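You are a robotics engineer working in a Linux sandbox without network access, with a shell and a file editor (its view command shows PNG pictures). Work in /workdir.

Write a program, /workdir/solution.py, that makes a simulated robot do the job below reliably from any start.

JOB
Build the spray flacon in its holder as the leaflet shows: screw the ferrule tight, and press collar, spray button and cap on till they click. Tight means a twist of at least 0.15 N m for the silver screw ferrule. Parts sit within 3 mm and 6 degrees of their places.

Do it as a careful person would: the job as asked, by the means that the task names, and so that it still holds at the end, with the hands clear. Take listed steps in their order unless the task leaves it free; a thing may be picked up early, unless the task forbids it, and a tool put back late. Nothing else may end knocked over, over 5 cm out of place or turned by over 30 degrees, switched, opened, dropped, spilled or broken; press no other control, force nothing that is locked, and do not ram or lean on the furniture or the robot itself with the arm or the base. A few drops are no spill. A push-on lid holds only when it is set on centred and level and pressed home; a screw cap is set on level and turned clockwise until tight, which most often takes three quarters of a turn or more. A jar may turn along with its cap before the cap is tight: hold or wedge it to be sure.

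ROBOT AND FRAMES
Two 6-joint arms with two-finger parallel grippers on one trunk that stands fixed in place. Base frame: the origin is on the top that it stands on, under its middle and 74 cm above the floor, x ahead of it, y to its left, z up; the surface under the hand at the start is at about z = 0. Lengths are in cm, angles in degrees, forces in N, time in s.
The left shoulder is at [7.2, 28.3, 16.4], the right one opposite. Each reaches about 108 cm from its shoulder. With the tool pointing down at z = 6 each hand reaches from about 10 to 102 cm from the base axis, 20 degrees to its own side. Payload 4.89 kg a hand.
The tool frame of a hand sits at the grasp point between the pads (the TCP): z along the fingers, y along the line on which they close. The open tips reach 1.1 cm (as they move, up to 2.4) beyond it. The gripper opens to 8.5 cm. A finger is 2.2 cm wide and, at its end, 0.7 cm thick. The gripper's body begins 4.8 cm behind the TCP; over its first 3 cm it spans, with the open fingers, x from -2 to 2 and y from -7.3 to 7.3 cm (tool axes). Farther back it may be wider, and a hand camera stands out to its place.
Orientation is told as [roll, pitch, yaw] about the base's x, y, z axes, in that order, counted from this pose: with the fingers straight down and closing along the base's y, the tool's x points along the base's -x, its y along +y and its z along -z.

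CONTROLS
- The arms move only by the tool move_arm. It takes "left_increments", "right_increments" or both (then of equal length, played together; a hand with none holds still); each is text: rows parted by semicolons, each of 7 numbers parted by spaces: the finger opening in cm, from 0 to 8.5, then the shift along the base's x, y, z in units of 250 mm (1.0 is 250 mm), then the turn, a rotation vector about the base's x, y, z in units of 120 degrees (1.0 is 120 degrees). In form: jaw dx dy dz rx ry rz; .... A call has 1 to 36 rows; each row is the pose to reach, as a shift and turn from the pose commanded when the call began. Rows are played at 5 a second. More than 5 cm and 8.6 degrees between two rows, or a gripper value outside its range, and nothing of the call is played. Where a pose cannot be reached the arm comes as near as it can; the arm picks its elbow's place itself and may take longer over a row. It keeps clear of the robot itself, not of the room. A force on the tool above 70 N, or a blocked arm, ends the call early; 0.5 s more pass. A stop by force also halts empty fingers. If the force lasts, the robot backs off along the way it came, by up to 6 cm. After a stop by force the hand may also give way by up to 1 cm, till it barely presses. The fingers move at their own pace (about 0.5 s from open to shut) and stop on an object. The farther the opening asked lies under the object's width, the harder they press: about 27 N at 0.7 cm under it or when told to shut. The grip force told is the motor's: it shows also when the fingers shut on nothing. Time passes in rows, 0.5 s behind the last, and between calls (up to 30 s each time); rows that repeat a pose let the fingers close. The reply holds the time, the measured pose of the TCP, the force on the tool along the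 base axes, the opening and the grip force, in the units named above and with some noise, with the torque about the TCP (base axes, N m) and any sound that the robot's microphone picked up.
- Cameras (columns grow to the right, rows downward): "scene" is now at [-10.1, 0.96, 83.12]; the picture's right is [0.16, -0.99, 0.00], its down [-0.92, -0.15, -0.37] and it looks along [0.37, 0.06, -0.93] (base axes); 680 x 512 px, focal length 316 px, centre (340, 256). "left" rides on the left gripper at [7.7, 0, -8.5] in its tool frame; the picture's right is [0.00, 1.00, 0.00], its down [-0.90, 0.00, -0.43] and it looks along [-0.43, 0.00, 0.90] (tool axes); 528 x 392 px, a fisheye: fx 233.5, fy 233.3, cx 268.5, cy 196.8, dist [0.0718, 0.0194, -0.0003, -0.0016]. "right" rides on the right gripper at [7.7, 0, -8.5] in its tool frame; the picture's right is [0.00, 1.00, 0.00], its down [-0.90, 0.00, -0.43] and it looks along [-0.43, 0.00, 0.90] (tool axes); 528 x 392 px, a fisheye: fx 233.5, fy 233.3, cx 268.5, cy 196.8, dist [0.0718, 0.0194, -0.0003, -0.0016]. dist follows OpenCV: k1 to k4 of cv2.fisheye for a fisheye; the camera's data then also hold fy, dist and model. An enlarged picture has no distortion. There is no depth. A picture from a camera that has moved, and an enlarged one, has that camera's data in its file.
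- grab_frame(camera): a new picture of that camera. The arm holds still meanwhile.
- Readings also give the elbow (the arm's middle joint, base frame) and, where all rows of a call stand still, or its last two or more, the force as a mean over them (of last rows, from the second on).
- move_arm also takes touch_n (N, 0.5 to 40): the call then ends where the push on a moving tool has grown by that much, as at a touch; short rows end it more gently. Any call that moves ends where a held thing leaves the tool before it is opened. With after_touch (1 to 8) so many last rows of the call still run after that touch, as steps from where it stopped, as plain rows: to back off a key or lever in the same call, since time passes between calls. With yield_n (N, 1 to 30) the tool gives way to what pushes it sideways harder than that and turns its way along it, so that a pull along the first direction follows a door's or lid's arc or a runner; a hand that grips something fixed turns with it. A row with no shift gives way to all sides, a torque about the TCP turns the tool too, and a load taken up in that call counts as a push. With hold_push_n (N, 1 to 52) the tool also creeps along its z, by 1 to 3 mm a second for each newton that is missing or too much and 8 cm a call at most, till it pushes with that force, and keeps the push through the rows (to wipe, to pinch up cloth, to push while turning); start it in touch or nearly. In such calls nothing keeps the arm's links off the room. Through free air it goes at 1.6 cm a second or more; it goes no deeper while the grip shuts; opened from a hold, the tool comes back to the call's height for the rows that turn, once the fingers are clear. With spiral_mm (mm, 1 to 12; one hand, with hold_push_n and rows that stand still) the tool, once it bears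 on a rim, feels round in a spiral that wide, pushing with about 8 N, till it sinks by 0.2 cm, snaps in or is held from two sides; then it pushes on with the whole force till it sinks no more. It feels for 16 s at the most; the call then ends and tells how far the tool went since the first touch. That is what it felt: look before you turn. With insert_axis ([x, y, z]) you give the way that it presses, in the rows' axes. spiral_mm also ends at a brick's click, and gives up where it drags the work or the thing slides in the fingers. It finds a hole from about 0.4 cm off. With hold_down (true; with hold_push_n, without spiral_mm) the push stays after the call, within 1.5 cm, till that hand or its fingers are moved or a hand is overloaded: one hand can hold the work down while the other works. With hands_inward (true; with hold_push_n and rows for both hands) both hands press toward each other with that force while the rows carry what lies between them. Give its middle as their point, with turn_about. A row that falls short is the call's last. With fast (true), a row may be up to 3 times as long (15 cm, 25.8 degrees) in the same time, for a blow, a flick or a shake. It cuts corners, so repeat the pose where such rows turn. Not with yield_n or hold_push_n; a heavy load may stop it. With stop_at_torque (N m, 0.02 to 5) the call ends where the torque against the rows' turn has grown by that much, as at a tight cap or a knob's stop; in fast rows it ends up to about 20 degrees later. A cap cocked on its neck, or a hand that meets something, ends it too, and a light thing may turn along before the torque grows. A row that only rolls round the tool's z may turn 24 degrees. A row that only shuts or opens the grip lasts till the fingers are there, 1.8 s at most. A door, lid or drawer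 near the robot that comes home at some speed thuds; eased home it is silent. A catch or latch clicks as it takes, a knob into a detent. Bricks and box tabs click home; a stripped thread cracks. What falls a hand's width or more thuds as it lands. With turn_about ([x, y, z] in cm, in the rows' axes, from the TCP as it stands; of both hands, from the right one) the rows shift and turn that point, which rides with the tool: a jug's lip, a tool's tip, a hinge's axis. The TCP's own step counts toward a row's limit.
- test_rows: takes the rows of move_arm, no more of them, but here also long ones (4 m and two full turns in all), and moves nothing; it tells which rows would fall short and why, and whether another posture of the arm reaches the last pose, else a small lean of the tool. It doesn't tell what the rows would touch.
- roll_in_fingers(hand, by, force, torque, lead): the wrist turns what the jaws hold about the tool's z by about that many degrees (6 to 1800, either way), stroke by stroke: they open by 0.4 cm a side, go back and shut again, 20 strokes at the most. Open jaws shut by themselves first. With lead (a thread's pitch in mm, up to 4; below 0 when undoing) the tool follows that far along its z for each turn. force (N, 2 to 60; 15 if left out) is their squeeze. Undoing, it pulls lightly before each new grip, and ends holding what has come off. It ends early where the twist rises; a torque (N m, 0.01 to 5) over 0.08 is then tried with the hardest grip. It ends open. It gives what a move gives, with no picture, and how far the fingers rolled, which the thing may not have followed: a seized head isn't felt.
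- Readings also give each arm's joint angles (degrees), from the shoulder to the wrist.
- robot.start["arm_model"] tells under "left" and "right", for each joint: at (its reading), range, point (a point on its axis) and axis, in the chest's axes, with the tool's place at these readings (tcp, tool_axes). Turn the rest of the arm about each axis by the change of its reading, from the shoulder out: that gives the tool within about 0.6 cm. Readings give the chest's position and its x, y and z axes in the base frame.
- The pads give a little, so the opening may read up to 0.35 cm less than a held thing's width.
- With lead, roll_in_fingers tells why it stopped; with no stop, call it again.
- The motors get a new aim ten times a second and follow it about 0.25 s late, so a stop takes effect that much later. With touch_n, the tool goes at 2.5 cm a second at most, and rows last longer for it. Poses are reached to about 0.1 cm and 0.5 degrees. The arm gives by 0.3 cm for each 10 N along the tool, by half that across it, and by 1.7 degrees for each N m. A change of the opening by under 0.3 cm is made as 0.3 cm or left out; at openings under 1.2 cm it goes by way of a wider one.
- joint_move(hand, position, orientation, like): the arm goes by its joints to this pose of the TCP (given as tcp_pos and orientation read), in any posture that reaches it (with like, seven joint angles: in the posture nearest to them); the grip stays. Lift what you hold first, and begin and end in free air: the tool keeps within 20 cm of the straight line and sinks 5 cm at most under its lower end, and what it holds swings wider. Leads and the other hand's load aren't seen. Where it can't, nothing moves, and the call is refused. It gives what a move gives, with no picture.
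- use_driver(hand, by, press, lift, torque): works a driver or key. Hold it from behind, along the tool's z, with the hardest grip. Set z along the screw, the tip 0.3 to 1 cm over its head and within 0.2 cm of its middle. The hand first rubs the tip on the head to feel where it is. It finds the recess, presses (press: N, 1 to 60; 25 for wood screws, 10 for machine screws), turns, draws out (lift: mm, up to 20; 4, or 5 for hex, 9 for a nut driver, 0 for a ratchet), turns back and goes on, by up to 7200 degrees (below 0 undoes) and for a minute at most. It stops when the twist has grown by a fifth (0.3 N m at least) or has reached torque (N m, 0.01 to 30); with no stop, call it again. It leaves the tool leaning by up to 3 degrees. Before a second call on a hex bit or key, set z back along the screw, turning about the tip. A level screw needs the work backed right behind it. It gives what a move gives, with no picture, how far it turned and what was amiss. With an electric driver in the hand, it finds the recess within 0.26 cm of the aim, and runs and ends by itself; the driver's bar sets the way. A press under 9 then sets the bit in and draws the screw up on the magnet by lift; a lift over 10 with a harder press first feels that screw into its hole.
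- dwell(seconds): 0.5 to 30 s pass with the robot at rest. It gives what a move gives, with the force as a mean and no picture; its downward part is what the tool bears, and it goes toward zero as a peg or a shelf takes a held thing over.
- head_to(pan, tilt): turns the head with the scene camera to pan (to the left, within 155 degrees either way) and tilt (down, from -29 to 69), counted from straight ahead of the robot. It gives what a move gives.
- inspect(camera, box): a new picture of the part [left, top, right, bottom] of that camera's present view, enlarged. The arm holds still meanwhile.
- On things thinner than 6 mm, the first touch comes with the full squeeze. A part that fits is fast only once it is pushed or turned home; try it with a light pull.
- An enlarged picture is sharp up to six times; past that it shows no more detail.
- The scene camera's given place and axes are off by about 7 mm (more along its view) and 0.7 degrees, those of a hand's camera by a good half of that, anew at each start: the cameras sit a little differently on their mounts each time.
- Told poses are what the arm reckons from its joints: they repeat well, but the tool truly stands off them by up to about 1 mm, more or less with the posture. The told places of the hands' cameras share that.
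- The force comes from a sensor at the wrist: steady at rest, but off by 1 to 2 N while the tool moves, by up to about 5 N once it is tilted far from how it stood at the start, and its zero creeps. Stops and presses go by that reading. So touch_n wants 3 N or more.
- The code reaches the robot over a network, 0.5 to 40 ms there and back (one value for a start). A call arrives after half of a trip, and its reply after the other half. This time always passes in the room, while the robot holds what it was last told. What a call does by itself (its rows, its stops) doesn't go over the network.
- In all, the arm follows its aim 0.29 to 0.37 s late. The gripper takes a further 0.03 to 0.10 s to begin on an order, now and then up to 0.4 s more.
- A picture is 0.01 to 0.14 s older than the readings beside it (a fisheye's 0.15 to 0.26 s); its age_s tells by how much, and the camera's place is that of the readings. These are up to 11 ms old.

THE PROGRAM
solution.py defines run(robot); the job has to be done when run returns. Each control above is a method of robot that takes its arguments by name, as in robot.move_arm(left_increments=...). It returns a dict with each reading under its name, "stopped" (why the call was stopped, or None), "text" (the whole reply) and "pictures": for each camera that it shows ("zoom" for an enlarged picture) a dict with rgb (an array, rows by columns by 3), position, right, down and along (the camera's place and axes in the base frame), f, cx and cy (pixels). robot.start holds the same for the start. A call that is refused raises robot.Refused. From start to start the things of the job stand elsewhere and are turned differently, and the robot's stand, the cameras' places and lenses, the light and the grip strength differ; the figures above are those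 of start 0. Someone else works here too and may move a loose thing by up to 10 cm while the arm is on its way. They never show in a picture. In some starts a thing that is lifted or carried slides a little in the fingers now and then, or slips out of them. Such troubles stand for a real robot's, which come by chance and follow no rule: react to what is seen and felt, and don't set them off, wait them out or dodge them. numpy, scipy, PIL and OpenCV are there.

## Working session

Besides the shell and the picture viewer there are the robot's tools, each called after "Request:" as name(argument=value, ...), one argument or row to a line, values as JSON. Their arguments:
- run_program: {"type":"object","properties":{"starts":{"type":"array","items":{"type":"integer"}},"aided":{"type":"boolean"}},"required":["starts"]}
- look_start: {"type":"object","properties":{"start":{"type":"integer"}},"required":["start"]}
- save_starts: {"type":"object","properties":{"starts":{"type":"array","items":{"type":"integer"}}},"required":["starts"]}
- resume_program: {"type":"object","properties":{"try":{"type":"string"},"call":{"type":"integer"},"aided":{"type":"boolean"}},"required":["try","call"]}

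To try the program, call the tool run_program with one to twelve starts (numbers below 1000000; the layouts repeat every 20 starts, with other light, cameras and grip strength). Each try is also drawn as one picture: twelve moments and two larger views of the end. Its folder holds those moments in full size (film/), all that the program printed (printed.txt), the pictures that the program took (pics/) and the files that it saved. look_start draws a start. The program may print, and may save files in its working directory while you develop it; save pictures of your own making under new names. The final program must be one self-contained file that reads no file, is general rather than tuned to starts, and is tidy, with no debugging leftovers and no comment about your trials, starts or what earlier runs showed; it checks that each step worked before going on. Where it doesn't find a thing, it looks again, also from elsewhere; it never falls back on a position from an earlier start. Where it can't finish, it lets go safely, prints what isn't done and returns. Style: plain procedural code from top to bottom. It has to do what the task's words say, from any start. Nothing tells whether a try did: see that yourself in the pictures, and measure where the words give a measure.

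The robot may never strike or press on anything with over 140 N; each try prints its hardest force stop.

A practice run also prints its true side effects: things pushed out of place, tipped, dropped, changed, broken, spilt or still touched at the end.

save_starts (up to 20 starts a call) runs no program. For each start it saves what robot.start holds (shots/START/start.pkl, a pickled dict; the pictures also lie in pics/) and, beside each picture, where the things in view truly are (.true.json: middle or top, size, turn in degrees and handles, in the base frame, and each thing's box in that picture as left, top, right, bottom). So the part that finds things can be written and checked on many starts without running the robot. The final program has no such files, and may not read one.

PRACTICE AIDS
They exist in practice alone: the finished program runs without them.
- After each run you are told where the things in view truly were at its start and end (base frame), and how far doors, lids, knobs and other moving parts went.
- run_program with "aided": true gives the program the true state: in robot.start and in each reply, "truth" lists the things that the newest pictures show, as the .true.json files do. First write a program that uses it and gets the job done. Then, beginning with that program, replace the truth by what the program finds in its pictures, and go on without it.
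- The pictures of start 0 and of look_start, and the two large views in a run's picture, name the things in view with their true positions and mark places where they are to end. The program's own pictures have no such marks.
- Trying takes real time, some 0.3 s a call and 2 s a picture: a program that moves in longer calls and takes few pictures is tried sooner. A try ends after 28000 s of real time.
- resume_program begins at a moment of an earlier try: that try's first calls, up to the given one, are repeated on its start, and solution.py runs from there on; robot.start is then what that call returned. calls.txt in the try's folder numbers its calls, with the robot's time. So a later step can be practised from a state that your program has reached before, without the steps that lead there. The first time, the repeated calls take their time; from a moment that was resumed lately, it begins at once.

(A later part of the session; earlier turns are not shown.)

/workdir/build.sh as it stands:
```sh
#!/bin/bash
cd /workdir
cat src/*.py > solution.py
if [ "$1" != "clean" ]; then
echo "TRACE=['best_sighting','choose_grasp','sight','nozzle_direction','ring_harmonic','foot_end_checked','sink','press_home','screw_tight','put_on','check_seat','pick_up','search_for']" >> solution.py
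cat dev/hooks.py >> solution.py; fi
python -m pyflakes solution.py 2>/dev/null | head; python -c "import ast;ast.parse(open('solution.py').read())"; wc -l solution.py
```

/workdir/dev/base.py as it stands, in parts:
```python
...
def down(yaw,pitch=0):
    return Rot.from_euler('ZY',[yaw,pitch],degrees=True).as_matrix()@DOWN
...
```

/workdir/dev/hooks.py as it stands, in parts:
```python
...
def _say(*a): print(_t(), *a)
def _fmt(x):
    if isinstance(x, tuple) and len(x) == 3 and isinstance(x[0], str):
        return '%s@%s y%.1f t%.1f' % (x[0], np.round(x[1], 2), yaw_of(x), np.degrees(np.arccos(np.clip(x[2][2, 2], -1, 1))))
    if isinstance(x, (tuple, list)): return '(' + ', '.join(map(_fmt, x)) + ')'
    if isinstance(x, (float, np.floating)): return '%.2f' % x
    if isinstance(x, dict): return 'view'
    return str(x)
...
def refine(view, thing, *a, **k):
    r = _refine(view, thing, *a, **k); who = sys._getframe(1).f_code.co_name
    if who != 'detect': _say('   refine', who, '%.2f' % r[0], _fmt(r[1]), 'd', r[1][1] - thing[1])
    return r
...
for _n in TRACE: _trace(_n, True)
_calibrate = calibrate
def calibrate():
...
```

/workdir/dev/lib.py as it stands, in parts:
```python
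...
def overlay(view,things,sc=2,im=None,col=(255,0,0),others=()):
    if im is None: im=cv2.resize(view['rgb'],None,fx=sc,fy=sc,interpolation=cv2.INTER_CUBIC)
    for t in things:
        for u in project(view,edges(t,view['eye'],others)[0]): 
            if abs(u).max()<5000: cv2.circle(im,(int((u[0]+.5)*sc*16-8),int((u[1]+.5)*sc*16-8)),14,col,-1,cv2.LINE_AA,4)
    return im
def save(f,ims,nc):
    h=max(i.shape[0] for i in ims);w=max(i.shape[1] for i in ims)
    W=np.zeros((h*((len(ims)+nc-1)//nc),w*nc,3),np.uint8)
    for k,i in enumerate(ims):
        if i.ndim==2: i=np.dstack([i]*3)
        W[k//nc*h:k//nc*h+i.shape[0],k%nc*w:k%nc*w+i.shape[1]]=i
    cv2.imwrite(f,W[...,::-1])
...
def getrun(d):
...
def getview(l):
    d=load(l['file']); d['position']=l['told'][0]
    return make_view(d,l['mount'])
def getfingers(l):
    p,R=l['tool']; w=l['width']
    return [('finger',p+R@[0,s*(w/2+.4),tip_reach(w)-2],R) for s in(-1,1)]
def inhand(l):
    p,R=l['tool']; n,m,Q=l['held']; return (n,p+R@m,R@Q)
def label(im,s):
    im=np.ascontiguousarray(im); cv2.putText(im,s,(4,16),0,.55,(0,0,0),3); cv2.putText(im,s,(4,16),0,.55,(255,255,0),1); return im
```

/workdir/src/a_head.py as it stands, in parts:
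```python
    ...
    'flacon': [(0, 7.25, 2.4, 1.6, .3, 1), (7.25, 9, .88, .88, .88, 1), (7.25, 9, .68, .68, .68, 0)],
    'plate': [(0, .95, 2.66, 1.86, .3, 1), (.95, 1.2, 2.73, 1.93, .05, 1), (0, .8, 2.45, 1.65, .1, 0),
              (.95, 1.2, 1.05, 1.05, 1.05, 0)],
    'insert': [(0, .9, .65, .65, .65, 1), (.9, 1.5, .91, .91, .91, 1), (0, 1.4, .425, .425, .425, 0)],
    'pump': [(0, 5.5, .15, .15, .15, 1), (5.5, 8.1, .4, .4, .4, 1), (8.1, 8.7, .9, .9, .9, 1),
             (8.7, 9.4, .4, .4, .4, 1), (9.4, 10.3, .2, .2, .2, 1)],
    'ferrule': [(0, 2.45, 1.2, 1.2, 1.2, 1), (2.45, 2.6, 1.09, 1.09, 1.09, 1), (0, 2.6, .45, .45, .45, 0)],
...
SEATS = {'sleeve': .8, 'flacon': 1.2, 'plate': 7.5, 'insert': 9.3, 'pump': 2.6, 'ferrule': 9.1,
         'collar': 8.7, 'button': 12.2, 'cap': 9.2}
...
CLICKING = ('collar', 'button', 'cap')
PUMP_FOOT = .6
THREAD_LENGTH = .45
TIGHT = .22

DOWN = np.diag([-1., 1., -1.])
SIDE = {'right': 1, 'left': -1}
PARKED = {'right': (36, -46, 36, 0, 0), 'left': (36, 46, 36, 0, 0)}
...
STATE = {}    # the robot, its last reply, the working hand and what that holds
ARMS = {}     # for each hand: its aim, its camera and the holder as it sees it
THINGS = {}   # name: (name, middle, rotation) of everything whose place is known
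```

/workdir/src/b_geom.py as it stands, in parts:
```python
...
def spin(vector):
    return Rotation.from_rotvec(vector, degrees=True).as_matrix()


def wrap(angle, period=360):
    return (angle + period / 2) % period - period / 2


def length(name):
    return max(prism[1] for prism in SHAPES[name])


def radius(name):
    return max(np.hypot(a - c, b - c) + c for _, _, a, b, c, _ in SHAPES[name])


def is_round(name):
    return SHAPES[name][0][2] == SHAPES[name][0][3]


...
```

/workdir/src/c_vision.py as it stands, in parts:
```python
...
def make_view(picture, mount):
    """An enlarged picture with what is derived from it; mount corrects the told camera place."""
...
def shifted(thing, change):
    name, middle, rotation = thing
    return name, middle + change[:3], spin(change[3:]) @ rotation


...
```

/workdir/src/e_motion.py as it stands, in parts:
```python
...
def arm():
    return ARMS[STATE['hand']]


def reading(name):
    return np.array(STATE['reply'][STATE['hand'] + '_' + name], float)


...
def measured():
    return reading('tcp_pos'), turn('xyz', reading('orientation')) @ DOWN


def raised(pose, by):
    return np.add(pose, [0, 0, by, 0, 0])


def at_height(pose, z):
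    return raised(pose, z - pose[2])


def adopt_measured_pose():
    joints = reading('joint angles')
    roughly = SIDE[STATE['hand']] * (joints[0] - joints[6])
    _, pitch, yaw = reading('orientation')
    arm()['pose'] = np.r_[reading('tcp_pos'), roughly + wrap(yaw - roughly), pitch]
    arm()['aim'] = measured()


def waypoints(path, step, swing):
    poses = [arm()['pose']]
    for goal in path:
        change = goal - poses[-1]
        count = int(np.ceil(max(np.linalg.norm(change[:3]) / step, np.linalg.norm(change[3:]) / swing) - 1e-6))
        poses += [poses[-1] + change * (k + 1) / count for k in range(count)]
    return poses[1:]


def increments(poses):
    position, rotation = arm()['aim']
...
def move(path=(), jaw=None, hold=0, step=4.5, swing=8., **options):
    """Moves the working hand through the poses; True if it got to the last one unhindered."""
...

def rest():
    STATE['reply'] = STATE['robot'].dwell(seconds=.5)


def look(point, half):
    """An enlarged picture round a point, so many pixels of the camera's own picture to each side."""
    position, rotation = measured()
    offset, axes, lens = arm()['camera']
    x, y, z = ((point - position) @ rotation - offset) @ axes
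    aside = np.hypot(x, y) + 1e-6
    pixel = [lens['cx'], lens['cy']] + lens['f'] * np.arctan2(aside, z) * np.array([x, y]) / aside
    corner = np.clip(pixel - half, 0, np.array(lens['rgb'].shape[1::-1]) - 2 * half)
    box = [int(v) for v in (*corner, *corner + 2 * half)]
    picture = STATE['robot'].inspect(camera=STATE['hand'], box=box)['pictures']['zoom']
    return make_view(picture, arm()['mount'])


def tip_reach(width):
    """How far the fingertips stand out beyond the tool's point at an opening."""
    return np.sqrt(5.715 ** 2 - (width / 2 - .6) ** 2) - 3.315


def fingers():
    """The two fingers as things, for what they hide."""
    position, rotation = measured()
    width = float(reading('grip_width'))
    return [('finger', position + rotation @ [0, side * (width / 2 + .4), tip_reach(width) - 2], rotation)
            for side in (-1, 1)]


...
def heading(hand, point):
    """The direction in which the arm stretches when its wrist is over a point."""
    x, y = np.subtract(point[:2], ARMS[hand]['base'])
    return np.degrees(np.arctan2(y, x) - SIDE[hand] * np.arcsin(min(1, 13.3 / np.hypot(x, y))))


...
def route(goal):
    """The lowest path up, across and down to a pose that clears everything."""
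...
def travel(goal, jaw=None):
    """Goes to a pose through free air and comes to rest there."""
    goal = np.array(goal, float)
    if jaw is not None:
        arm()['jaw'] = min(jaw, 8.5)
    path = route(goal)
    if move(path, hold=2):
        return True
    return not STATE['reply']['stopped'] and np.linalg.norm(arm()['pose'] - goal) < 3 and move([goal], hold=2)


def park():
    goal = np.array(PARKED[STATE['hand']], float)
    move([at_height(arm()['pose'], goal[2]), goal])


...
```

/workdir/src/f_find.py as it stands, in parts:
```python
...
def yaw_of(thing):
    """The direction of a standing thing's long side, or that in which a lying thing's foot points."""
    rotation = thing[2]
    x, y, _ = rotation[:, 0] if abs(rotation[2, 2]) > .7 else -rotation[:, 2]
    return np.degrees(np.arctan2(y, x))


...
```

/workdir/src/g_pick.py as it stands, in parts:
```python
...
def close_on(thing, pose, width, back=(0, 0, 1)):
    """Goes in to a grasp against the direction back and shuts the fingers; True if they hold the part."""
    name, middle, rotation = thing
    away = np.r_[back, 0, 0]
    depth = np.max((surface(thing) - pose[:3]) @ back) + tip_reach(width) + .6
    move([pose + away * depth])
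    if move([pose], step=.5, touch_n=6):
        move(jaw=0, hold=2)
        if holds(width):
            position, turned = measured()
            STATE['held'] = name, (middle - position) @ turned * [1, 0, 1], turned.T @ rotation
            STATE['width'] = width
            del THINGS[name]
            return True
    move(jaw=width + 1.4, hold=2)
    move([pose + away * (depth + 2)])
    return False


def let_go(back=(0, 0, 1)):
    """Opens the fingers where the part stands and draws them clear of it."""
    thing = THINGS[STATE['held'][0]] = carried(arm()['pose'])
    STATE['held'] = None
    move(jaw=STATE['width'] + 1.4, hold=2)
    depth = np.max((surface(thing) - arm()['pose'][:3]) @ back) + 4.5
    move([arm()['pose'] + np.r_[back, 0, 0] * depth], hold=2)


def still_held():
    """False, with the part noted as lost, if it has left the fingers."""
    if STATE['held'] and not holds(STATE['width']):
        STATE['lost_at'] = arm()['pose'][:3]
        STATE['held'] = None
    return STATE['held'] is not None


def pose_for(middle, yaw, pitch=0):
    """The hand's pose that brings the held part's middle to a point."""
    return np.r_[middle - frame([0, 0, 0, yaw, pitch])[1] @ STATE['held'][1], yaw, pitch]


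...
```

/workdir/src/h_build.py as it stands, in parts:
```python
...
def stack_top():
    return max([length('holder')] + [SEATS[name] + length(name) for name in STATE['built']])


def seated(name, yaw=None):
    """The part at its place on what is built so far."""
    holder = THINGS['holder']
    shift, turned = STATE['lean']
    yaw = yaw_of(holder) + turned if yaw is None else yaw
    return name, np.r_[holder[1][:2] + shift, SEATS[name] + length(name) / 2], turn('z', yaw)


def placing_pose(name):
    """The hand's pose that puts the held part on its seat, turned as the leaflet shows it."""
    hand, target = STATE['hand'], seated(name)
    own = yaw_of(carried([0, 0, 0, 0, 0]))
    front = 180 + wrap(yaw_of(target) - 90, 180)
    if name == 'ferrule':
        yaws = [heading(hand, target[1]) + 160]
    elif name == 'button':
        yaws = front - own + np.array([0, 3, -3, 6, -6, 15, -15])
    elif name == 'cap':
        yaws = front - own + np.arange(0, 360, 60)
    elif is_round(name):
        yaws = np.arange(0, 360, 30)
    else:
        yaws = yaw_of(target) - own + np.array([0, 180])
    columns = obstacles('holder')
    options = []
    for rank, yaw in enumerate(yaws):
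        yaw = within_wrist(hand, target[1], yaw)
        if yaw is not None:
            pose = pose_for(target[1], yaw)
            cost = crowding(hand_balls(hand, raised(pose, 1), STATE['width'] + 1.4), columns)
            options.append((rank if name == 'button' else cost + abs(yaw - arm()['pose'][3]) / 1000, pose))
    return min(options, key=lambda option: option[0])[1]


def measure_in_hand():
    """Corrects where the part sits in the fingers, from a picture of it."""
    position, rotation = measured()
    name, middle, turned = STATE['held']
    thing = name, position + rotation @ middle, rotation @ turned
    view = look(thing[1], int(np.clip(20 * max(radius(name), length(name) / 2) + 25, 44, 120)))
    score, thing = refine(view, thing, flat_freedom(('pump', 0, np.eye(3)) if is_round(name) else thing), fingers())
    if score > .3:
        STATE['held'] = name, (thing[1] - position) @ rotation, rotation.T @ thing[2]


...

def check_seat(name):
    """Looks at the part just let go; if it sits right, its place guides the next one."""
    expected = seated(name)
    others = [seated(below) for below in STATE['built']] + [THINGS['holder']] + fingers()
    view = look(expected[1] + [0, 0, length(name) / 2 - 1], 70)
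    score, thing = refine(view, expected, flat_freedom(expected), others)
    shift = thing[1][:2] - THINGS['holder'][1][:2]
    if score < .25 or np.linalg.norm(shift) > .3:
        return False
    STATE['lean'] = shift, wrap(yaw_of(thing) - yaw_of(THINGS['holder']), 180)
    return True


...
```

```bash
cd /workdir && grep -v "^ \[\|^  \[\|^\s*\[" runs/015*/trace.txt | cut -c1-260 | awk '/pick_up \(ferrule\)/{f=1} f{print} /put_on \(collar\)/{exit}' | awk 'NR<26 || NR>48' | cut -c1-230
```

```text
 265.0 pick_up (ferrule) -> True
 272.0    mv r [ 32.96   6.74  17.68 207.24   0.  ] {}  [32.96, 6.77, 17.7] [-0.3, 0.1, -152.9] F [-0.3, -1.0, -0.3] T -0.01 w 2.4 30.4 
 272.0 look #28 measure_in_hand
 272.0    refine measure_in_hand 0.73 ferrule@[32.75  6.8  15.72] y-153.0 t0.4 d [-0.2   0.03  0.  ]
 273.1    mv r [ 33.16   6.72  16.78 207.24   0.  ] {}  [33.18, 6.68, 16.77] [-0.2, 0.1, -152.9] F [-0.7, -0.3, 0.2] T 0.0 w 2.4 29.8 
 276.9    mv r [ 33.16   6.72  12.63 207.24   0.  ] {'touch_n': 5} STOP [33.2, 6.67, 12.83] [0.0, 0.1, -152.9] F [-0.5, -0.8, 1.5] T 0.01 w 2.4 29.5 ['stopped in row 14 (right hand): TOUCH; ']
 276.9 sink ([ 33.16   6.72  12.83 207.24   0.  ], [-0.3 -1.  -0.3]) -> -0.00
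 282.8    mv r [  33.16    6.72   12.83 -102.94    0.  ] {'hold_push_n': 4, 'stop_at_torque': 0.08} STOP [33.16, 6.68, 12.58] [0.1, -0.1, -103.2] F [-0.5, -1.4, 2.8] T 0.02 w 2.35 29.9 
 283.6    mv r [  33.16    6.68   12.58 -103.2    -0.1 ] {}  [33.15, 6.67, 12.59] [0.1, -0.1, -103.1] F [-0.1, -0.8, 0.4] T -0.01 w 2.35 30.1 
 284.7    mv r  {'jaw': 3.8}  [33.15, 6.67, 12.59] [0.1, -0.1, -103.1] F [0.0, -0.3, -0.2] T 0.0 w 3.8 0.1 
 285.5    mv r [  32.95    6.74   12.59 -103.2     0.  ] {}  [32.95, 6.78, 12.59] [0.1, -0.1, -103.1] F [0.1, -0.9, 0.2] T -0.01 w 3.8 0.1 
 289.0    mv r [ 32.95   6.74  12.59 207.06   0.  ] {}  [32.93, 6.8, 12.63] [0.0, 0.1, -152.6] F [-0.2, -0.6, -0.2] T -0.01 w 3.8 0.1 
 290.3    mv r  {'jaw': 0}  [32.94, 6.78, 12.64] [0.1, 0.1, -152.6] F [0.4, -2.0, 0.5] T -0.03 w 2.35 30.2 
 298.5    mv r [  32.95    6.74   12.59 -102.94    0.  ] {'hold_push_n': 4, 'stop_at_torque': 0.08}  [32.99, 6.74, 12.41] [0.1, -0.3, -102.9] F [-0.1, -3.0, 2.8] T 0.02 w 2.33 29.7 
 299.4    mv r [  32.99    6.74   12.41 -102.9    -0.3 ] {}  [32.98, 6.72, 12.41] [0.1, -0.1, -102.9] F [0.2, -1.6, 0.1] T -0.02 w 2.33 29.8 
 300.4    mv r  {'jaw': 3.8}  [32.97, 6.82, 12.4] [0.0, 0.4, -102.9] F [0.0, -0.8, -0.4] T 0.0 w 3.85 0.1 
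 301.3    mv r [  32.95    6.74   12.4  -102.9     0.  ] {}  [32.97, 6.81, 12.41] [0.0, 0.4, -102.9] F [0.2, -1.0, -0.7] T -0.01 w 3.85 0.1 
 304.8    mv r [ 32.95   6.74  12.4  207.06   0.  ] {}  [32.96, 6.84, 12.35] [-0.4, 0.4, -152.5] F [0.0, -0.8, -0.6] T 0.0 w 3.85 0.1 
 306.0    mv r  {'jaw': 0}  [32.97, 6.81, 12.36] [-0.2, 0.4, -152.5] F [0.7, -2.2, -0.3] T -0.02 w 2.4 29.7 
 309.0    mv r [  32.95    6.74   12.4  -102.94    0.  ] {'hold_push_n': 4, 'stop_at_torque': 0.08} STOP [32.94, 6.66, 12.27] [-0.2, 0.6, 105.7] F [0.4, -0.5, 0.5] T -0.06 w 2.35 30.4 ['stopped in row 11 (right hand): the torque g
 309.9    mv r [ 32.94   6.66  12.27 105.7    0.6 ] {}  [32.94, 6.66, 12.27] [-0.2, 0.6, 105.9] F [0.8, -0.9, 0.5] T -0.03 w 2.35 30.2 
 311.7    mv r [ 32.94   6.66  12.27 101.7    0.6 ] {}  [32.93, 6.65, 12.27] [-0.2, 0.6, 102.1] F [0.2, -0.6, -0.2] T 0.03 w 2.35 29.8 
 313.6    mv r [32.94  6.66 12.27 97.7   0.6 ] {}  [32.94, 6.64, 12.27] [-0.2, 0.6, 98.2] F [0.2, 0.0, 0.2] T 0.04 w 2.35 30.1 
 315.4    mv r [32.94  6.66 12.27 93.7   0.6 ] {}  [32.95, 6.64, 12.26] [-0.2, 0.5, 94.1] F [0.7, -0.8, -0.5] T 0.09 w 2.35 30.3 
 317.3    mv r [32.94  6.66 12.27 89.7   0.6 ] {}  [32.97, 6.64, 12.26] [0.0, 0.5, 90.3] F [0.2, -0.3, -0.1] T 0.15 w 2.33 29.6 
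 356.4 look #29 check_seat
 356.4    refine check_seat 0.62 ferrule@[32.92  6.63 10.4 ] y89.2 t0.0 d [-0.03 -0.11  0.  ]
 356.4 check_seat (ferrule) -> True
 356.4 choose_grasp (collar@[23.58  0.42  1.55] y0.0 t0.0) -> ([23.58  0.42  2.83 15.    0.  ], 2.94)
 358.8    mv r [23.58  0.42  8.52 15.    0.  ] {}  [23.58, 0.41, 8.57] [-0.2, 0.0, 15.3] F [-0.2, 0.1, -0.4] T -0.01 w 4.35 0.0 
 358.8 look #30 approach
 358.8    refine sight 0.76 collar@[23.73  0.36  1.55] y0.0 t0.0 d [0.03 0.05 0.  ]
 358.8 sight (view, collar) -> collar@[23.73  0.36  1.55] y0.0 t0.0
 359.9    mv r [23.73  0.36  5.95 15.    0.  ] {}  [23.71, 0.38, 5.95] [-0.2, 0.0, 15.3] F [0.0, 0.1, 0.2] T 0.0 w 4.35 0.0 
 361.9    mv r [23.73  0.36  2.83 15.    0.  ] {'touch_n': 6}  [23.7, 0.36, 2.85] [-0.2, 0.0, 15.3] F [-0.3, 0.1, 0.0] T -0.01 w 4.35 0.1 
 363.2    mv r  {'jaw': 0}  [23.7, 0.36, 2.85] [-0.2, 0.0, 15.3] F [-0.2, -0.2, 0.6] T 0.0 w 2.95 29.9 
 364.1    mv r [23.73  0.36  4.33 15.    0.  ] {}  [23.72, 0.36, 4.28] [-0.2, 0.0, 15.3] F [-0.3, -0.2, -1.0] T -0.02 w 2.95 29.6 
 364.1 pick_up (collar) -> True
 366.4    mv r [32.89  6.63 17.25  0.    0.  ] {}  [32.88, 6.62, 17.29] [0.1, 0.0, 0.2] F [-0.8, -0.5, 0.1] T 0.0 w 2.88 29.8 
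 366.4 look #31 measure_in_hand
 366.4    refine measure_in_hand 0.55 collar@[32.78  6.68 15.99] y-15.1 t0.3 d [-0.13  0.06  0.  ]
 368.2    mv r [ 32.97   6.53  16.35 -30.     0.  ] {}  [33.0, 6.57, 16.39] [0.0, 0.0, -29.7] F [0.1, 0.1, 0.3] T 0.0 w 2.88 29.9 
 372.1    mv r [ 32.97   6.53  11.55 -30.     0.  ] {'touch_n': 5}  [32.97, 6.55, 11.69] [0.1, -0.2, -29.7] F [0.8, -0.9, 2.3] T 0.01 w 2.88 30.2 
 372.1 sink ([ 32.97   6.53  11.75 -30.     0.  ], [-0.8 -0.5  0.1]) -> -0.06
 373.6    mv r [ 32.97   6.53  10.77 -30.     0.  ] {'touch_n': 14} STOP [33.03, 6.56, 11.68] [0.0, -0.1, -29.7] F [0.2, -0.7, 2.4] T 0.0 w 2.88 29.3 ['stopped in row 4 (right hand): TOUCH; ']
 375.7    mv r [ 32.97   6.53  10.35 -30.     0.  ] {'touch_n': 24} STOP [33.06, 6.53, 11.56] [0.0, -0.1, -29.7] F [-0.1, -1.0, 1.7] T 0.02 w 2.88 29.7 ['heard: snap', 'stopped in row 7 (right hand): TOUCH; ']
 376.6    mv r [ 32.97   6.53  11.66 -30.     0.  ] {}  [32.99, 6.52, 11.57] [0.2, -0.3, -29.7] F [1.2, -0.3, -2.4] T 0.04 w 2.88 29.9 
 376.6 press_home ([ 32.97   6.53  11.55 -30.     0.  ]) -> True
 376.6 put_on (collar) -> True
```

```bash
cd /workdir && grep -v "^ \[\|^  \[\|^\s*\[" runs/015*/trace.txt | cut -c1-260 | awk '/pick_up \(ferrule\)/{f=1} f{print} /put_on \(collar\)/{exit}' | awk 'NR>=26 && NR<=48' | awk '{print $1,$7,$8,$9,$10,$11,$12,$13,$14,$15,$16,$17,$18,$19,$20,$21,$22,$23,$24,$25}' | cut -c1-150; grep -n "dwell" runs/015*/calls.txt | head -3
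```

```text
319.2 85.7 0.6 ] {} [32.96, 6.64, 12.26] [-0.1, 0.4, 86.3] F [0.8, 0.0, 0.2] T 0.18 w 2.33 30.1
321.1 81.7 0.6 ] {} [32.96, 6.65, 12.26] [-0.2, 0.4, 82.5] F [1.0, -0.2, -0.3] T 0.25 w 2.33 29.6
322.9 77.7 0.6 ] {} [32.96, 6.66, 12.26] [-0.1, 0.3, 78.6] F [2.7, -0.1, -0.2] T 0.37 w 2.33 30.0
324.8 73.7 0.6 ] {} [32.96, 6.67, 12.26] [-0.1, 0.4, 74.4] F [1.1, -0.1, -0.4] T 0.31 w 2.35 29.9
326.7 69.7 0.6 ] {} [32.99, 6.67, 12.25] [-0.2, 0.3, 70.5] F [1.3, -0.8, 0.1] T 0.25 w 2.35 29.7
328.6 65.7 0.6 ] {} [32.96, 6.67, 12.26] [-0.1, 0.4, 66.4] F [1.4, -0.7, 0.2] T 0.23 w 2.4 29.9
330.5 61.7 0.6 ] {} [32.99, 6.66, 12.25] [-0.2, 0.4, 62.6] F [1.2, -0.9, -0.1] T 0.18 w 2.4 29.7
332.4 57.7 0.6 ] {} [32.97, 6.66, 12.25] [-0.2, 0.4, 58.2] F [1.5, -0.4, 0.2] T 0.12 w 2.4 30.0
334.2 53.7 0.6 ] {} [32.98, 6.64, 12.25] [-0.1, 0.6, 54.1] F [1.2, -0.9, -0.4] T 0.06 w 2.35 30.0
336.1 49.7 0.6 ] {} [32.94, 6.62, 12.25] [-0.3, 0.5, 50.5] F [0.9, -0.8, 0.0] T 0.17 w 2.33 30.1
338.0 45.7 0.6 ] {} [32.98, 6.63, 12.25] [-0.2, 0.5, 46.5] F [2.9, -1.5, 0.0] T 0.34 w 2.33 29.9
339.8 41.7 0.6 ] {} [32.95, 6.65, 12.25] [-0.3, 0.4, 42.6] F [2.3, -0.8, -0.2] T 0.3 w 2.35 29.6
341.7 37.7 0.6 ] {} [32.96, 6.63, 12.25] [-0.3, 0.7, 38.3] F [1.0, -0.2, 0.2] T 0.26 w 2.35 29.8
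343.6 33.7 0.6 ] {} [33.02, 6.7, 12.25] [-0.5, 0.6, 34.3] F [1.0, -1.8, -0.5] T 0.2 w 2.4 30.3
345.4 29.7 0.6 ] {} [32.96, 6.62, 12.26] [-0.2, 0.5, 30.2] F [0.5, -1.4, -0.1] T 0.17 w 2.4 29.7
347.3 25.7 0.6 ] {} [32.95, 6.66, 12.28] [-0.5, 0.3, 26.2] F [1.5, -1.3, 0.1] T 0.11 w 2.35 30.3
349.1 21.7 0.6 ] {} [32.95, 6.64, 12.27] [-0.1, 0.6, 22.0] F [0.5, -2.1, 0.3] T 0.03 w 2.35 29.6
351.0 17.7 0.6 ] {} [32.98, 6.62, 12.26] [-0.3, 0.5, 18.5] F [1.2, -1.4, 0.1] T 0.2 w 2.33 29.7
352.9 13.7 0.6 ] {} [32.98, 6.63, 12.27] [-0.3, 0.6, 14.6] F [1.8, -1.4, -0.2] T 0.36 w 2.33 29.7
353.9 207.24 0. ], [-0.3 -1. -0.3]) -> True           
353.9                   
355.2 6.71, 12.26] [0.3, 0.6, 13.8] F [0.2, -0.5, -0.3] T -0.02 w 3.85 0.1     
356.4 13.7 0.6 ] {} [32.91, 6.63, 16.13] [0.3, 0.6, 13.8] F [-0.2, -0.1, -0.3] T -0.01 w 3.85 0.0
194:194 310.9 s dwell
196:196 312.7 s dwell
198:198 314.6 s dwell
```

```bash
cd /workdir && python - <<'E'
def sub(p,a,b,n=1):
    s=open(p).read(); assert s.count(a)>=1,(p,a); open(p,'w').write(s.replace(a,b) if n==0 else s.replace(a,b,n))
def between(p,a,b,new):
    s=open(p).read(); i=s.index(a); j=s.index(b,i) if b else len(s); open(p,'w').write(s[:i]+new+s[j:])
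import pickle; open('dev/ed.py','w').write('''
def sub(p,a,b,n=1):
    p='/workdir/'+p; s=open(p).read(); assert s.count(a)>=1,(p,a); open(p,'w').write(s.replace(a,b) if n==0 else s.replace(a,b,n))
def between(p,a,b,new):
    p='/workdir/'+p; s=open(p).read(); i=s.index(a); j=s.index(b,i) if b else len(s); open(p,'w').write(s[:i]+new+s[j:])
''')
sub('src/a_head.py',"""(0, .95, 2.66, 1.86, .3, 1), (.95, 1.2, 2.73, 1.93, .05, 1), (0, .8, 2.45, 1.65, .1, 0),
              (.95, 1.2, 1.05, 1.05, 1.05, 0)]""","""(0, 1., 2.68, 1.9, .3, 1), (1., 1.2, 2.74, 1.94, .05, 1), (0, .84, 2.45, 1.65, .1, 0),
              (1., 1.2, 1.04, 1.04, 1.04, 0)]""")
sub('src/a_head.py',"""[(0, 5.5, .15, .15, .15, 1), (5.5, 8.1, .4, .4, .4, 1), (8.1, 8.7, .9, .9, .9, 1),
             (8.7, 9.4, .4, .4, .4, 1), (9.4, 10.3, .2, .2, .2, 1)]""","""[(0, 5.6, .12, .12, .12, 1), (5.6, 8.2, .4, .4, .4, 1), (8.2, 8.8, .92, .92, .92, 1),
             (8.8, 9.5, .4, .4, .4, 1), (9.5, 10.3, .2, .2, .2, 1)]""")
sub('src/a_head.py',"SIDE = {","CAMERA = np.array([7.7, 0, -8.5])\nSIDE = {")
between('src/e_motion.py','def adopt_measured_pose','def waypoints','''def adopt_measured_pose():
    joints = reading('joint angles')
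    roughly = SIDE[STATE['hand']] * (joints[0] - joints[6])
    _, pitch, yaw = reading('orientation')
    pitch = next((p for p in (0, -30, 60) if abs(pitch - p) < 3), pitch)
    arm().update(pose=np.r_[reading('tcp_pos'), roughly + wrap(yaw - roughly), pitch], aim=measured(), checks=0)


def trim_aim():
    """Draws the reckoned aim towards where the hand has come to rest in free air."""
    arm()['checks'] += 1
    gain = max(.3, 1 / arm()['checks'])
    (position, rotation), (goal, turned) = measured(), arm()['aim']
    twist = Rotation.from_matrix(rotation @ turned.T).as_rotvec(degrees=True)
    arm()['aim'] = goal + gain * (position - goal), spin(gain * twist) @ turned


''')
between('src/e_motion.py','def rest()','def tip_reach','''def glide(path, **options):
    """A move through free air that ends at rest."""
    if not move(path, hold=2, **options):
        return False
    trim_aim()
    return True


def look(point, half):
    """An enlarged picture round a point, so many pixels of the camera's own picture to each side."""
    position, rotation = measured()
    axes, lens = arm()['camera']
    x, y, z = ((point - position) @ rotation - CAMERA) @ axes
    aside = np.hypot(x, y) + 1e-6
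    pixel = [lens['cx'], lens['cy']] + lens['f'] * np.arctan2(aside, z) * np.array([x, y]) / aside
    corner = np.clip(pixel - half, 0, np.array(lens['rgb'].shape[1::-1]) - 2 * half)
    box = [int(v) for v in (*corner, *corner + 2 * half)]
    picture = STATE['robot'].inspect(camera=STATE['hand'], box=box)['pictures']['zoom']
    arm()['offsets'].append(picture['position'] - position - rotation @ CAMERA)
    picture = dict(picture, position=picture['position'] - np.median(arm()['offsets'], axis=0))
    return make_view(picture, arm()['mount'])


''')
between('src/e_motion.py',"    path = route(goal)\n","def park","""    if glide(route(goal)):
        return True
    return not STATE['reply']['stopped'] and np.linalg.norm(arm()['pose'] - goal) < 3 and glide([goal])


""")
sub('src/g_pick.py',"    move([pose + away * depth])\n","    glide([pose + away * depth])\n")
sub('src/g_pick.py',"    move([arm()['pose'] + np.r_[back, 0, 0] * depth], hold=2)","    glide([arm()['pose'] + np.r_[back, 0, 0] * depth])")
between('src/h_build.py','def measure_in_hand','def check_seat','''def in_hand():
    position, rotation = measured()
    name, middle, turned = STATE['held']
    return name, position + rotation @ middle, rotation @ turned


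def above_seat():
    """How far the held part's foot is above its seat."""
    name, middle, _ = in_hand()
    return middle[2] - length(name) / 2 - SEATS[name]


def measure_in_hand():
    """Corrects from a picture where the part sits in the fingers, in which it may have slid down."""
    position, rotation = measured()
    thing = name, middle, _ = in_hand()
    view = look(middle, int(np.clip(20 * max(radius(name), length(name) / 2) + 25, 44, 120)))
    freedom = [[*rotation[:, 1] / 10, 0, 0, 0], [0, 0, .5, 0, 0, 0]] + [[0, 0, 0, 0, 0, 3]] * (not is_round(name))
    others = fingers() + built_things()
    fits = [refine(view, shifted(thing, [0, 0, -slid, 0, 0, 0]), freedom, others) for slid in np.arange(0, 1.3, .25)]
    score, thing = max(fits, key=lambda fit: fit[0] - .05 * abs(fit[1][1][2] - middle[2]))
    if score > .3:
        STATE['held'] = name, (thing[1] - position) @ rotation, rotation.T @ thing[2]


def ease_off(bias):
    """Takes the push off after the hand has pressed by itself."""
    depth = max(0, reading('wrist_force')[2] - bias[2]) / STIFFNESS
    adopt_measured_pose()
    arm()['aim'] = arm()['aim'][0] - [0, 0, depth], arm()['aim'][1]
    move(hold=1)


def sink(name):
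    """Lowers the held part till it is borne; True if that is at its seat, or its catch or thread."""
    for force in (5, 9):
        move([raised(arm()['pose'], -above_seat() + CATCHES.get(name, 0) - .3)], step=.3, touch_n=force)
        if not still_held():
            return False
        if above_seat() < CATCHES.get(name, 0) + .2:
            return True
    measure_in_hand()
    return above_seat() < CATCHES.get(name, 0) + .2


def find_seat(name, yaw, bias):
    """Sinks the held part onto its seat; where it catches on a rim, tries again beside that place."""
    for dx, dy in ((0, 0), (0, 0), (.1, 0), (-.1, 0), (0, .1), (0, -.1)):
        goal = pose_for(seated(name)[1] + [dx, dy, 0], yaw)
        glide([at_height(goal, arm()['pose'][2])])
        if sink(name):
            return True
        if not still_held():
            return False
        move([raised(arm()['pose'], .3)])
    move([at_height(pose_for(seated(name)[1], yaw), arm()['pose'][2])])
    move(hold=3, hold_push_n=8, spiral_mm=4)
    ease_off(bias)
    return still_held() and sink(name)


def press_home():
    """Presses the held part down till it clicks."""
    for force in (14, 24, 34):
        if not STATE['clicked'] and still_held():
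            move([raised(arm()['pose'], -max(above_seat(), 0) - .2 - force / STIFFNESS)], step=.2, touch_n=force)
    return STATE['clicked']


def stopped_by_twist():
    return 'torque' in str(STATE['reply']['stopped'])


def screw_tight(bias):
    """Turns the ferrule clockwise, stroke by stroke, till the twist is well over what tight asks."""
    middle = heading(STATE['hand'], arm()['pose'])
    snug = False
    for _ in range(7):
        if not snug:
            move([np.r_[arm()['pose'][:3], middle - 150, 0]], swing=12, hold_push_n=4, stop_at_torque=.08)
            snug = stopped_by_twist()
            ease_off(bias)
        if snug and arm()['pose'][3] > middle - 90:
            move([arm()['pose'] - [0, 0, 0, 70, 0]], swing=3, stop_at_torque=TIGHT)
            if stopped_by_twist():
                return above_seat() < .25
            snug = False
        if not still_held():
            return False
        move(jaw=STATE['width'] + 1.4, hold=1)
        middle_point = np.r_[seated('ferrule')[1][:2], reading('tcp_pos')[2]]
        glide([np.r_[middle_point, middle + 160, 0]], swing=20)
        move(jaw=0, hold=2)
    return False


def put_on(name):
    """Sets the held part on its seat and makes it fast; True if that is done."""
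    goal = placing_pose(name)
    if not travel(raised(goal, stack_top() - SEATS[name] + 1.5)) or not still_held():
        return False
    bias = reading('wrist_force')
    measure_in_hand()
    yaw = placing_pose(name)[3] if name == 'button' or not is_round(name) else goal[3]
    STATE['clicked'] = False
    if not find_seat(name, yaw, bias):
        return False
    if name == 'ferrule':
        return screw_tight(bias)
    return press_home() if name in CLICKING else True


''')
sub('src/h_build.py',"def placing_pose","""def built_things():
    return [THINGS[name] for name in ['holder'] + STATE['built']]


def placing_pose""")
sub('src/h_build.py',"others = [seated(below) for below in STATE['built']] + [THINGS['holder']] + fingers()","others = built_things() + fingers()")
between('src/h_build.py',"        position, rotation = measured()\n        camera =","        adopt_measured_pose()","""        camera = measured()[1].T @ np.c_[lens['right'], lens['down'], lens['along']], lens
        ARMS[hand] = {'jaw': 8.5, 'mount': np.zeros(6), 'camera': camera, 'offsets': [],
                      'base': np.add(start['arm_model'][hand]['point'][0], start['chest position'])[:2]}
""")
sub('src/a_head.py',"THREAD_LENGTH = .45\nTIGHT = .22","CATCHES = {'ferrule': .45, 'collar': .2, 'button': .2, 'cap': .2}\nTIGHT = .22\nSTIFFNESS = 24")
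sub('build.sh',"'ring_harmonic',","")
sub('build.sh',"'sink',","'sink','find_seat',")
sub('dev/hooks.py',"    if who != 'detect':","    if who not in ('detect', '<listcomp>'):")
sub('dev/hooks.py',"_calibrate = calibrate","""_mih = measure_in_hand
def measure_in_hand():
    a = in_hand(); _mih(); b = in_hand(); _say('   in hand', _fmt(b), 'd', b[1] - a[1], 'dyaw %.1f' % wrap(yaw_of(b) - yaw_of(a)), 'above %.2f' % above_seat(), [(t['centre'], t['tilt']) for t in STATE.get('truth') or [] if a[0] in t['name']])
_calibrate = calibrate""")
E
./build.sh; grep -n "stopped" runs/015*/calls.txt | head -3; cat > dev/t7.py <<'E'
from lib import *
L=getrun(sys.argv[1]); ims=[]
for i,l in enumerate(L):
    if l['who']!='measure_in_hand': continue
    v=getview(l); thing=name,middle,_=inhand(l); p,R=l['tool']
    if sys.argv[1]=='015':
        g=[x for x in L[:i] if x['who']=='approach'][-1]; off=np.array([-.07,.085,0])@g['tool'][1]; off[1]=0
        thing=name,middle,_=name,middle-R@off,thing[2]
    freedom = [[*R[:, 1] / 10, 0, 0, 0], [0, 0, .5, 0, 0, 0]] + [[0, 0, 0, 0, 0, 3]] * (not is_round(name))
    others=getfingers(l)+[l['things'][n] for n in ['holder']+l['built']]
    t0=time.time()
    fits = [refine(v, shifted(thing, [0, 0, -slid, 0, 0, 0]), freedom, others) for slid in np.arange(0, 1.3, .25)]
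    s,t=max(fits, key=lambda fit: fit[0] - .05 * abs(fit[1][1][2] - middle[2]))
    print(i,name,'%.2f'%s,(t[1]-middle)@R,'z %.2f'%t[1][2],[(x['centre'][2],x['tilt']) for x in l['truth'] or [] if name in x['name']],[(round(f[0],2),round(f[1][1][2]-middle[2],2)) for f in fits].__repr__().replace('np.float64',''),'%.1fs'%(time.time()-t0))
    ims.append(label(overlay(v,[t],1,others=others),f'{i}'))
save('/workdir/pics/m.png',[cv2.resize(i,(380,380),interpolation=cv2.INTER_AREA) for i in ims],4)
E
cd dev; python t7.py 015
```

```text
1360 solution.py
9 sleeve 0.72 [ 0.     0.005 -0.087] z 5.71 [(5.7, 0)] [(0.72, (0.09)), (0.37, (-0.18)), (0.26, (-0.38)), (0.16, (-0.81)), (0.15, (-1.0)), (0.17, (-1.24))] 0.2s
12 flacon 0.56 [-0.     0.008 -0.051] z 10.40 [(10.4, 0), (13.3, 0)] [(0.56, (0.05)), (0.34, (-0.24)), (0.32, (-0.43)), (0.31, (-0.72)), (0.35, (-0.98)), (0.34, (-1.22))] 0.2s
15 plate 0.77 [ 0.    -0.014 -0.019] z 12.31 [(12.3, 0)] [(0.77, (0.02)), (0.61, (-0.1)), (0.39, (-0.22)), (0.07, (-0.82)), (0.12, (-1.08)), (0.11, (-1.12))] 0.3s
17 plate 0.79 [0.002 0.021 0.272] z 12.05 [(12.0, 1)] [(0.48, (0.01)), (0.79, (-0.27)), (0.76, (-0.28)), (0.38, (-0.47)), (0.14, (-1.21)), (0.19, (-1.26))] 0.3s
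19 plate 0.72 [ 0.     0.003 -0.111] z 12.45 [(12.3, 0)] [(0.72, (0.11)), (0.4, (-0.06)), (0.15, (-0.35)), (0.14, (-0.84)), (0.1, (-0.9)), (-0.01, (-1.27))] 0.3s
22 insert 0.66 [ 0.     0.032 -0.046] z 12.52 [(12.4, 0)] [(0.66, (0.05)), (0.1, (-0.26)), (0.19, (-0.55)), (0.1, (-0.74)), (0.08, (-0.86)), (-0.0, (-1.33))] 0.3s
25 pump 0.45 [-0.001  0.036  0.279] z 17.11 [(17.4, 1)] [(0.24, (0.05)), (0.45, (-0.28)), (0.23, (-0.5)), (0.18, (-0.72)), (0.2, (-1.03)), (0.11, (-1.27))] 0.4s
28 ferrule 0.72 [ 0.    -0.02  -0.098] z 15.82 [(15.7, 1)] [(0.72, (0.1)), (0.23, (-0.21)), (0.18, (-0.53)), (0.12, (-0.7)), (0.12, (-0.89)), (0.03, (-1.24))] 0.4s
31 collar 0.55 [-0.    -0.012  0.194] z 15.80 [(16.0, 0)] [(0.47, (-0.06)), (0.55, (-0.19)), (0.36, (-0.58)), (0.35, (-0.63)), (0.21, (-1.05)), (0.28, (-1.24))] 0.3s
36 button 0.66 [-0.    -0.026 -0.068] z 15.11 [(15.1, 0)] [(0.66, (0.07)), (0.23, (-0.1)), (0.05, (-0.55)), (0.1, (-0.73)), (0.13, (-1.23)), (0.15, (-1.26))] 0.2s
44 cap 0.63 [ 0.    -0.021 -0.034] z 17.59 [(17.6, 0)] [(0.63, (0.03)), (0.32, (-0.08)), (0.23, (-0.59)), (0.23, (-0.7)), (0.23, (-0.98)), (0.28, (-1.24))] 0.4s
```

```bash
cd /workdir && python - <<'E'
exec(open('dev/ed.py').read())
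sub('src/h_build.py',"CATCHES.get(name, 0) - .3)]","CATCHES.get(name, 0) - .6)]")
E
./build.sh
```

```text
1360 solution.py
```

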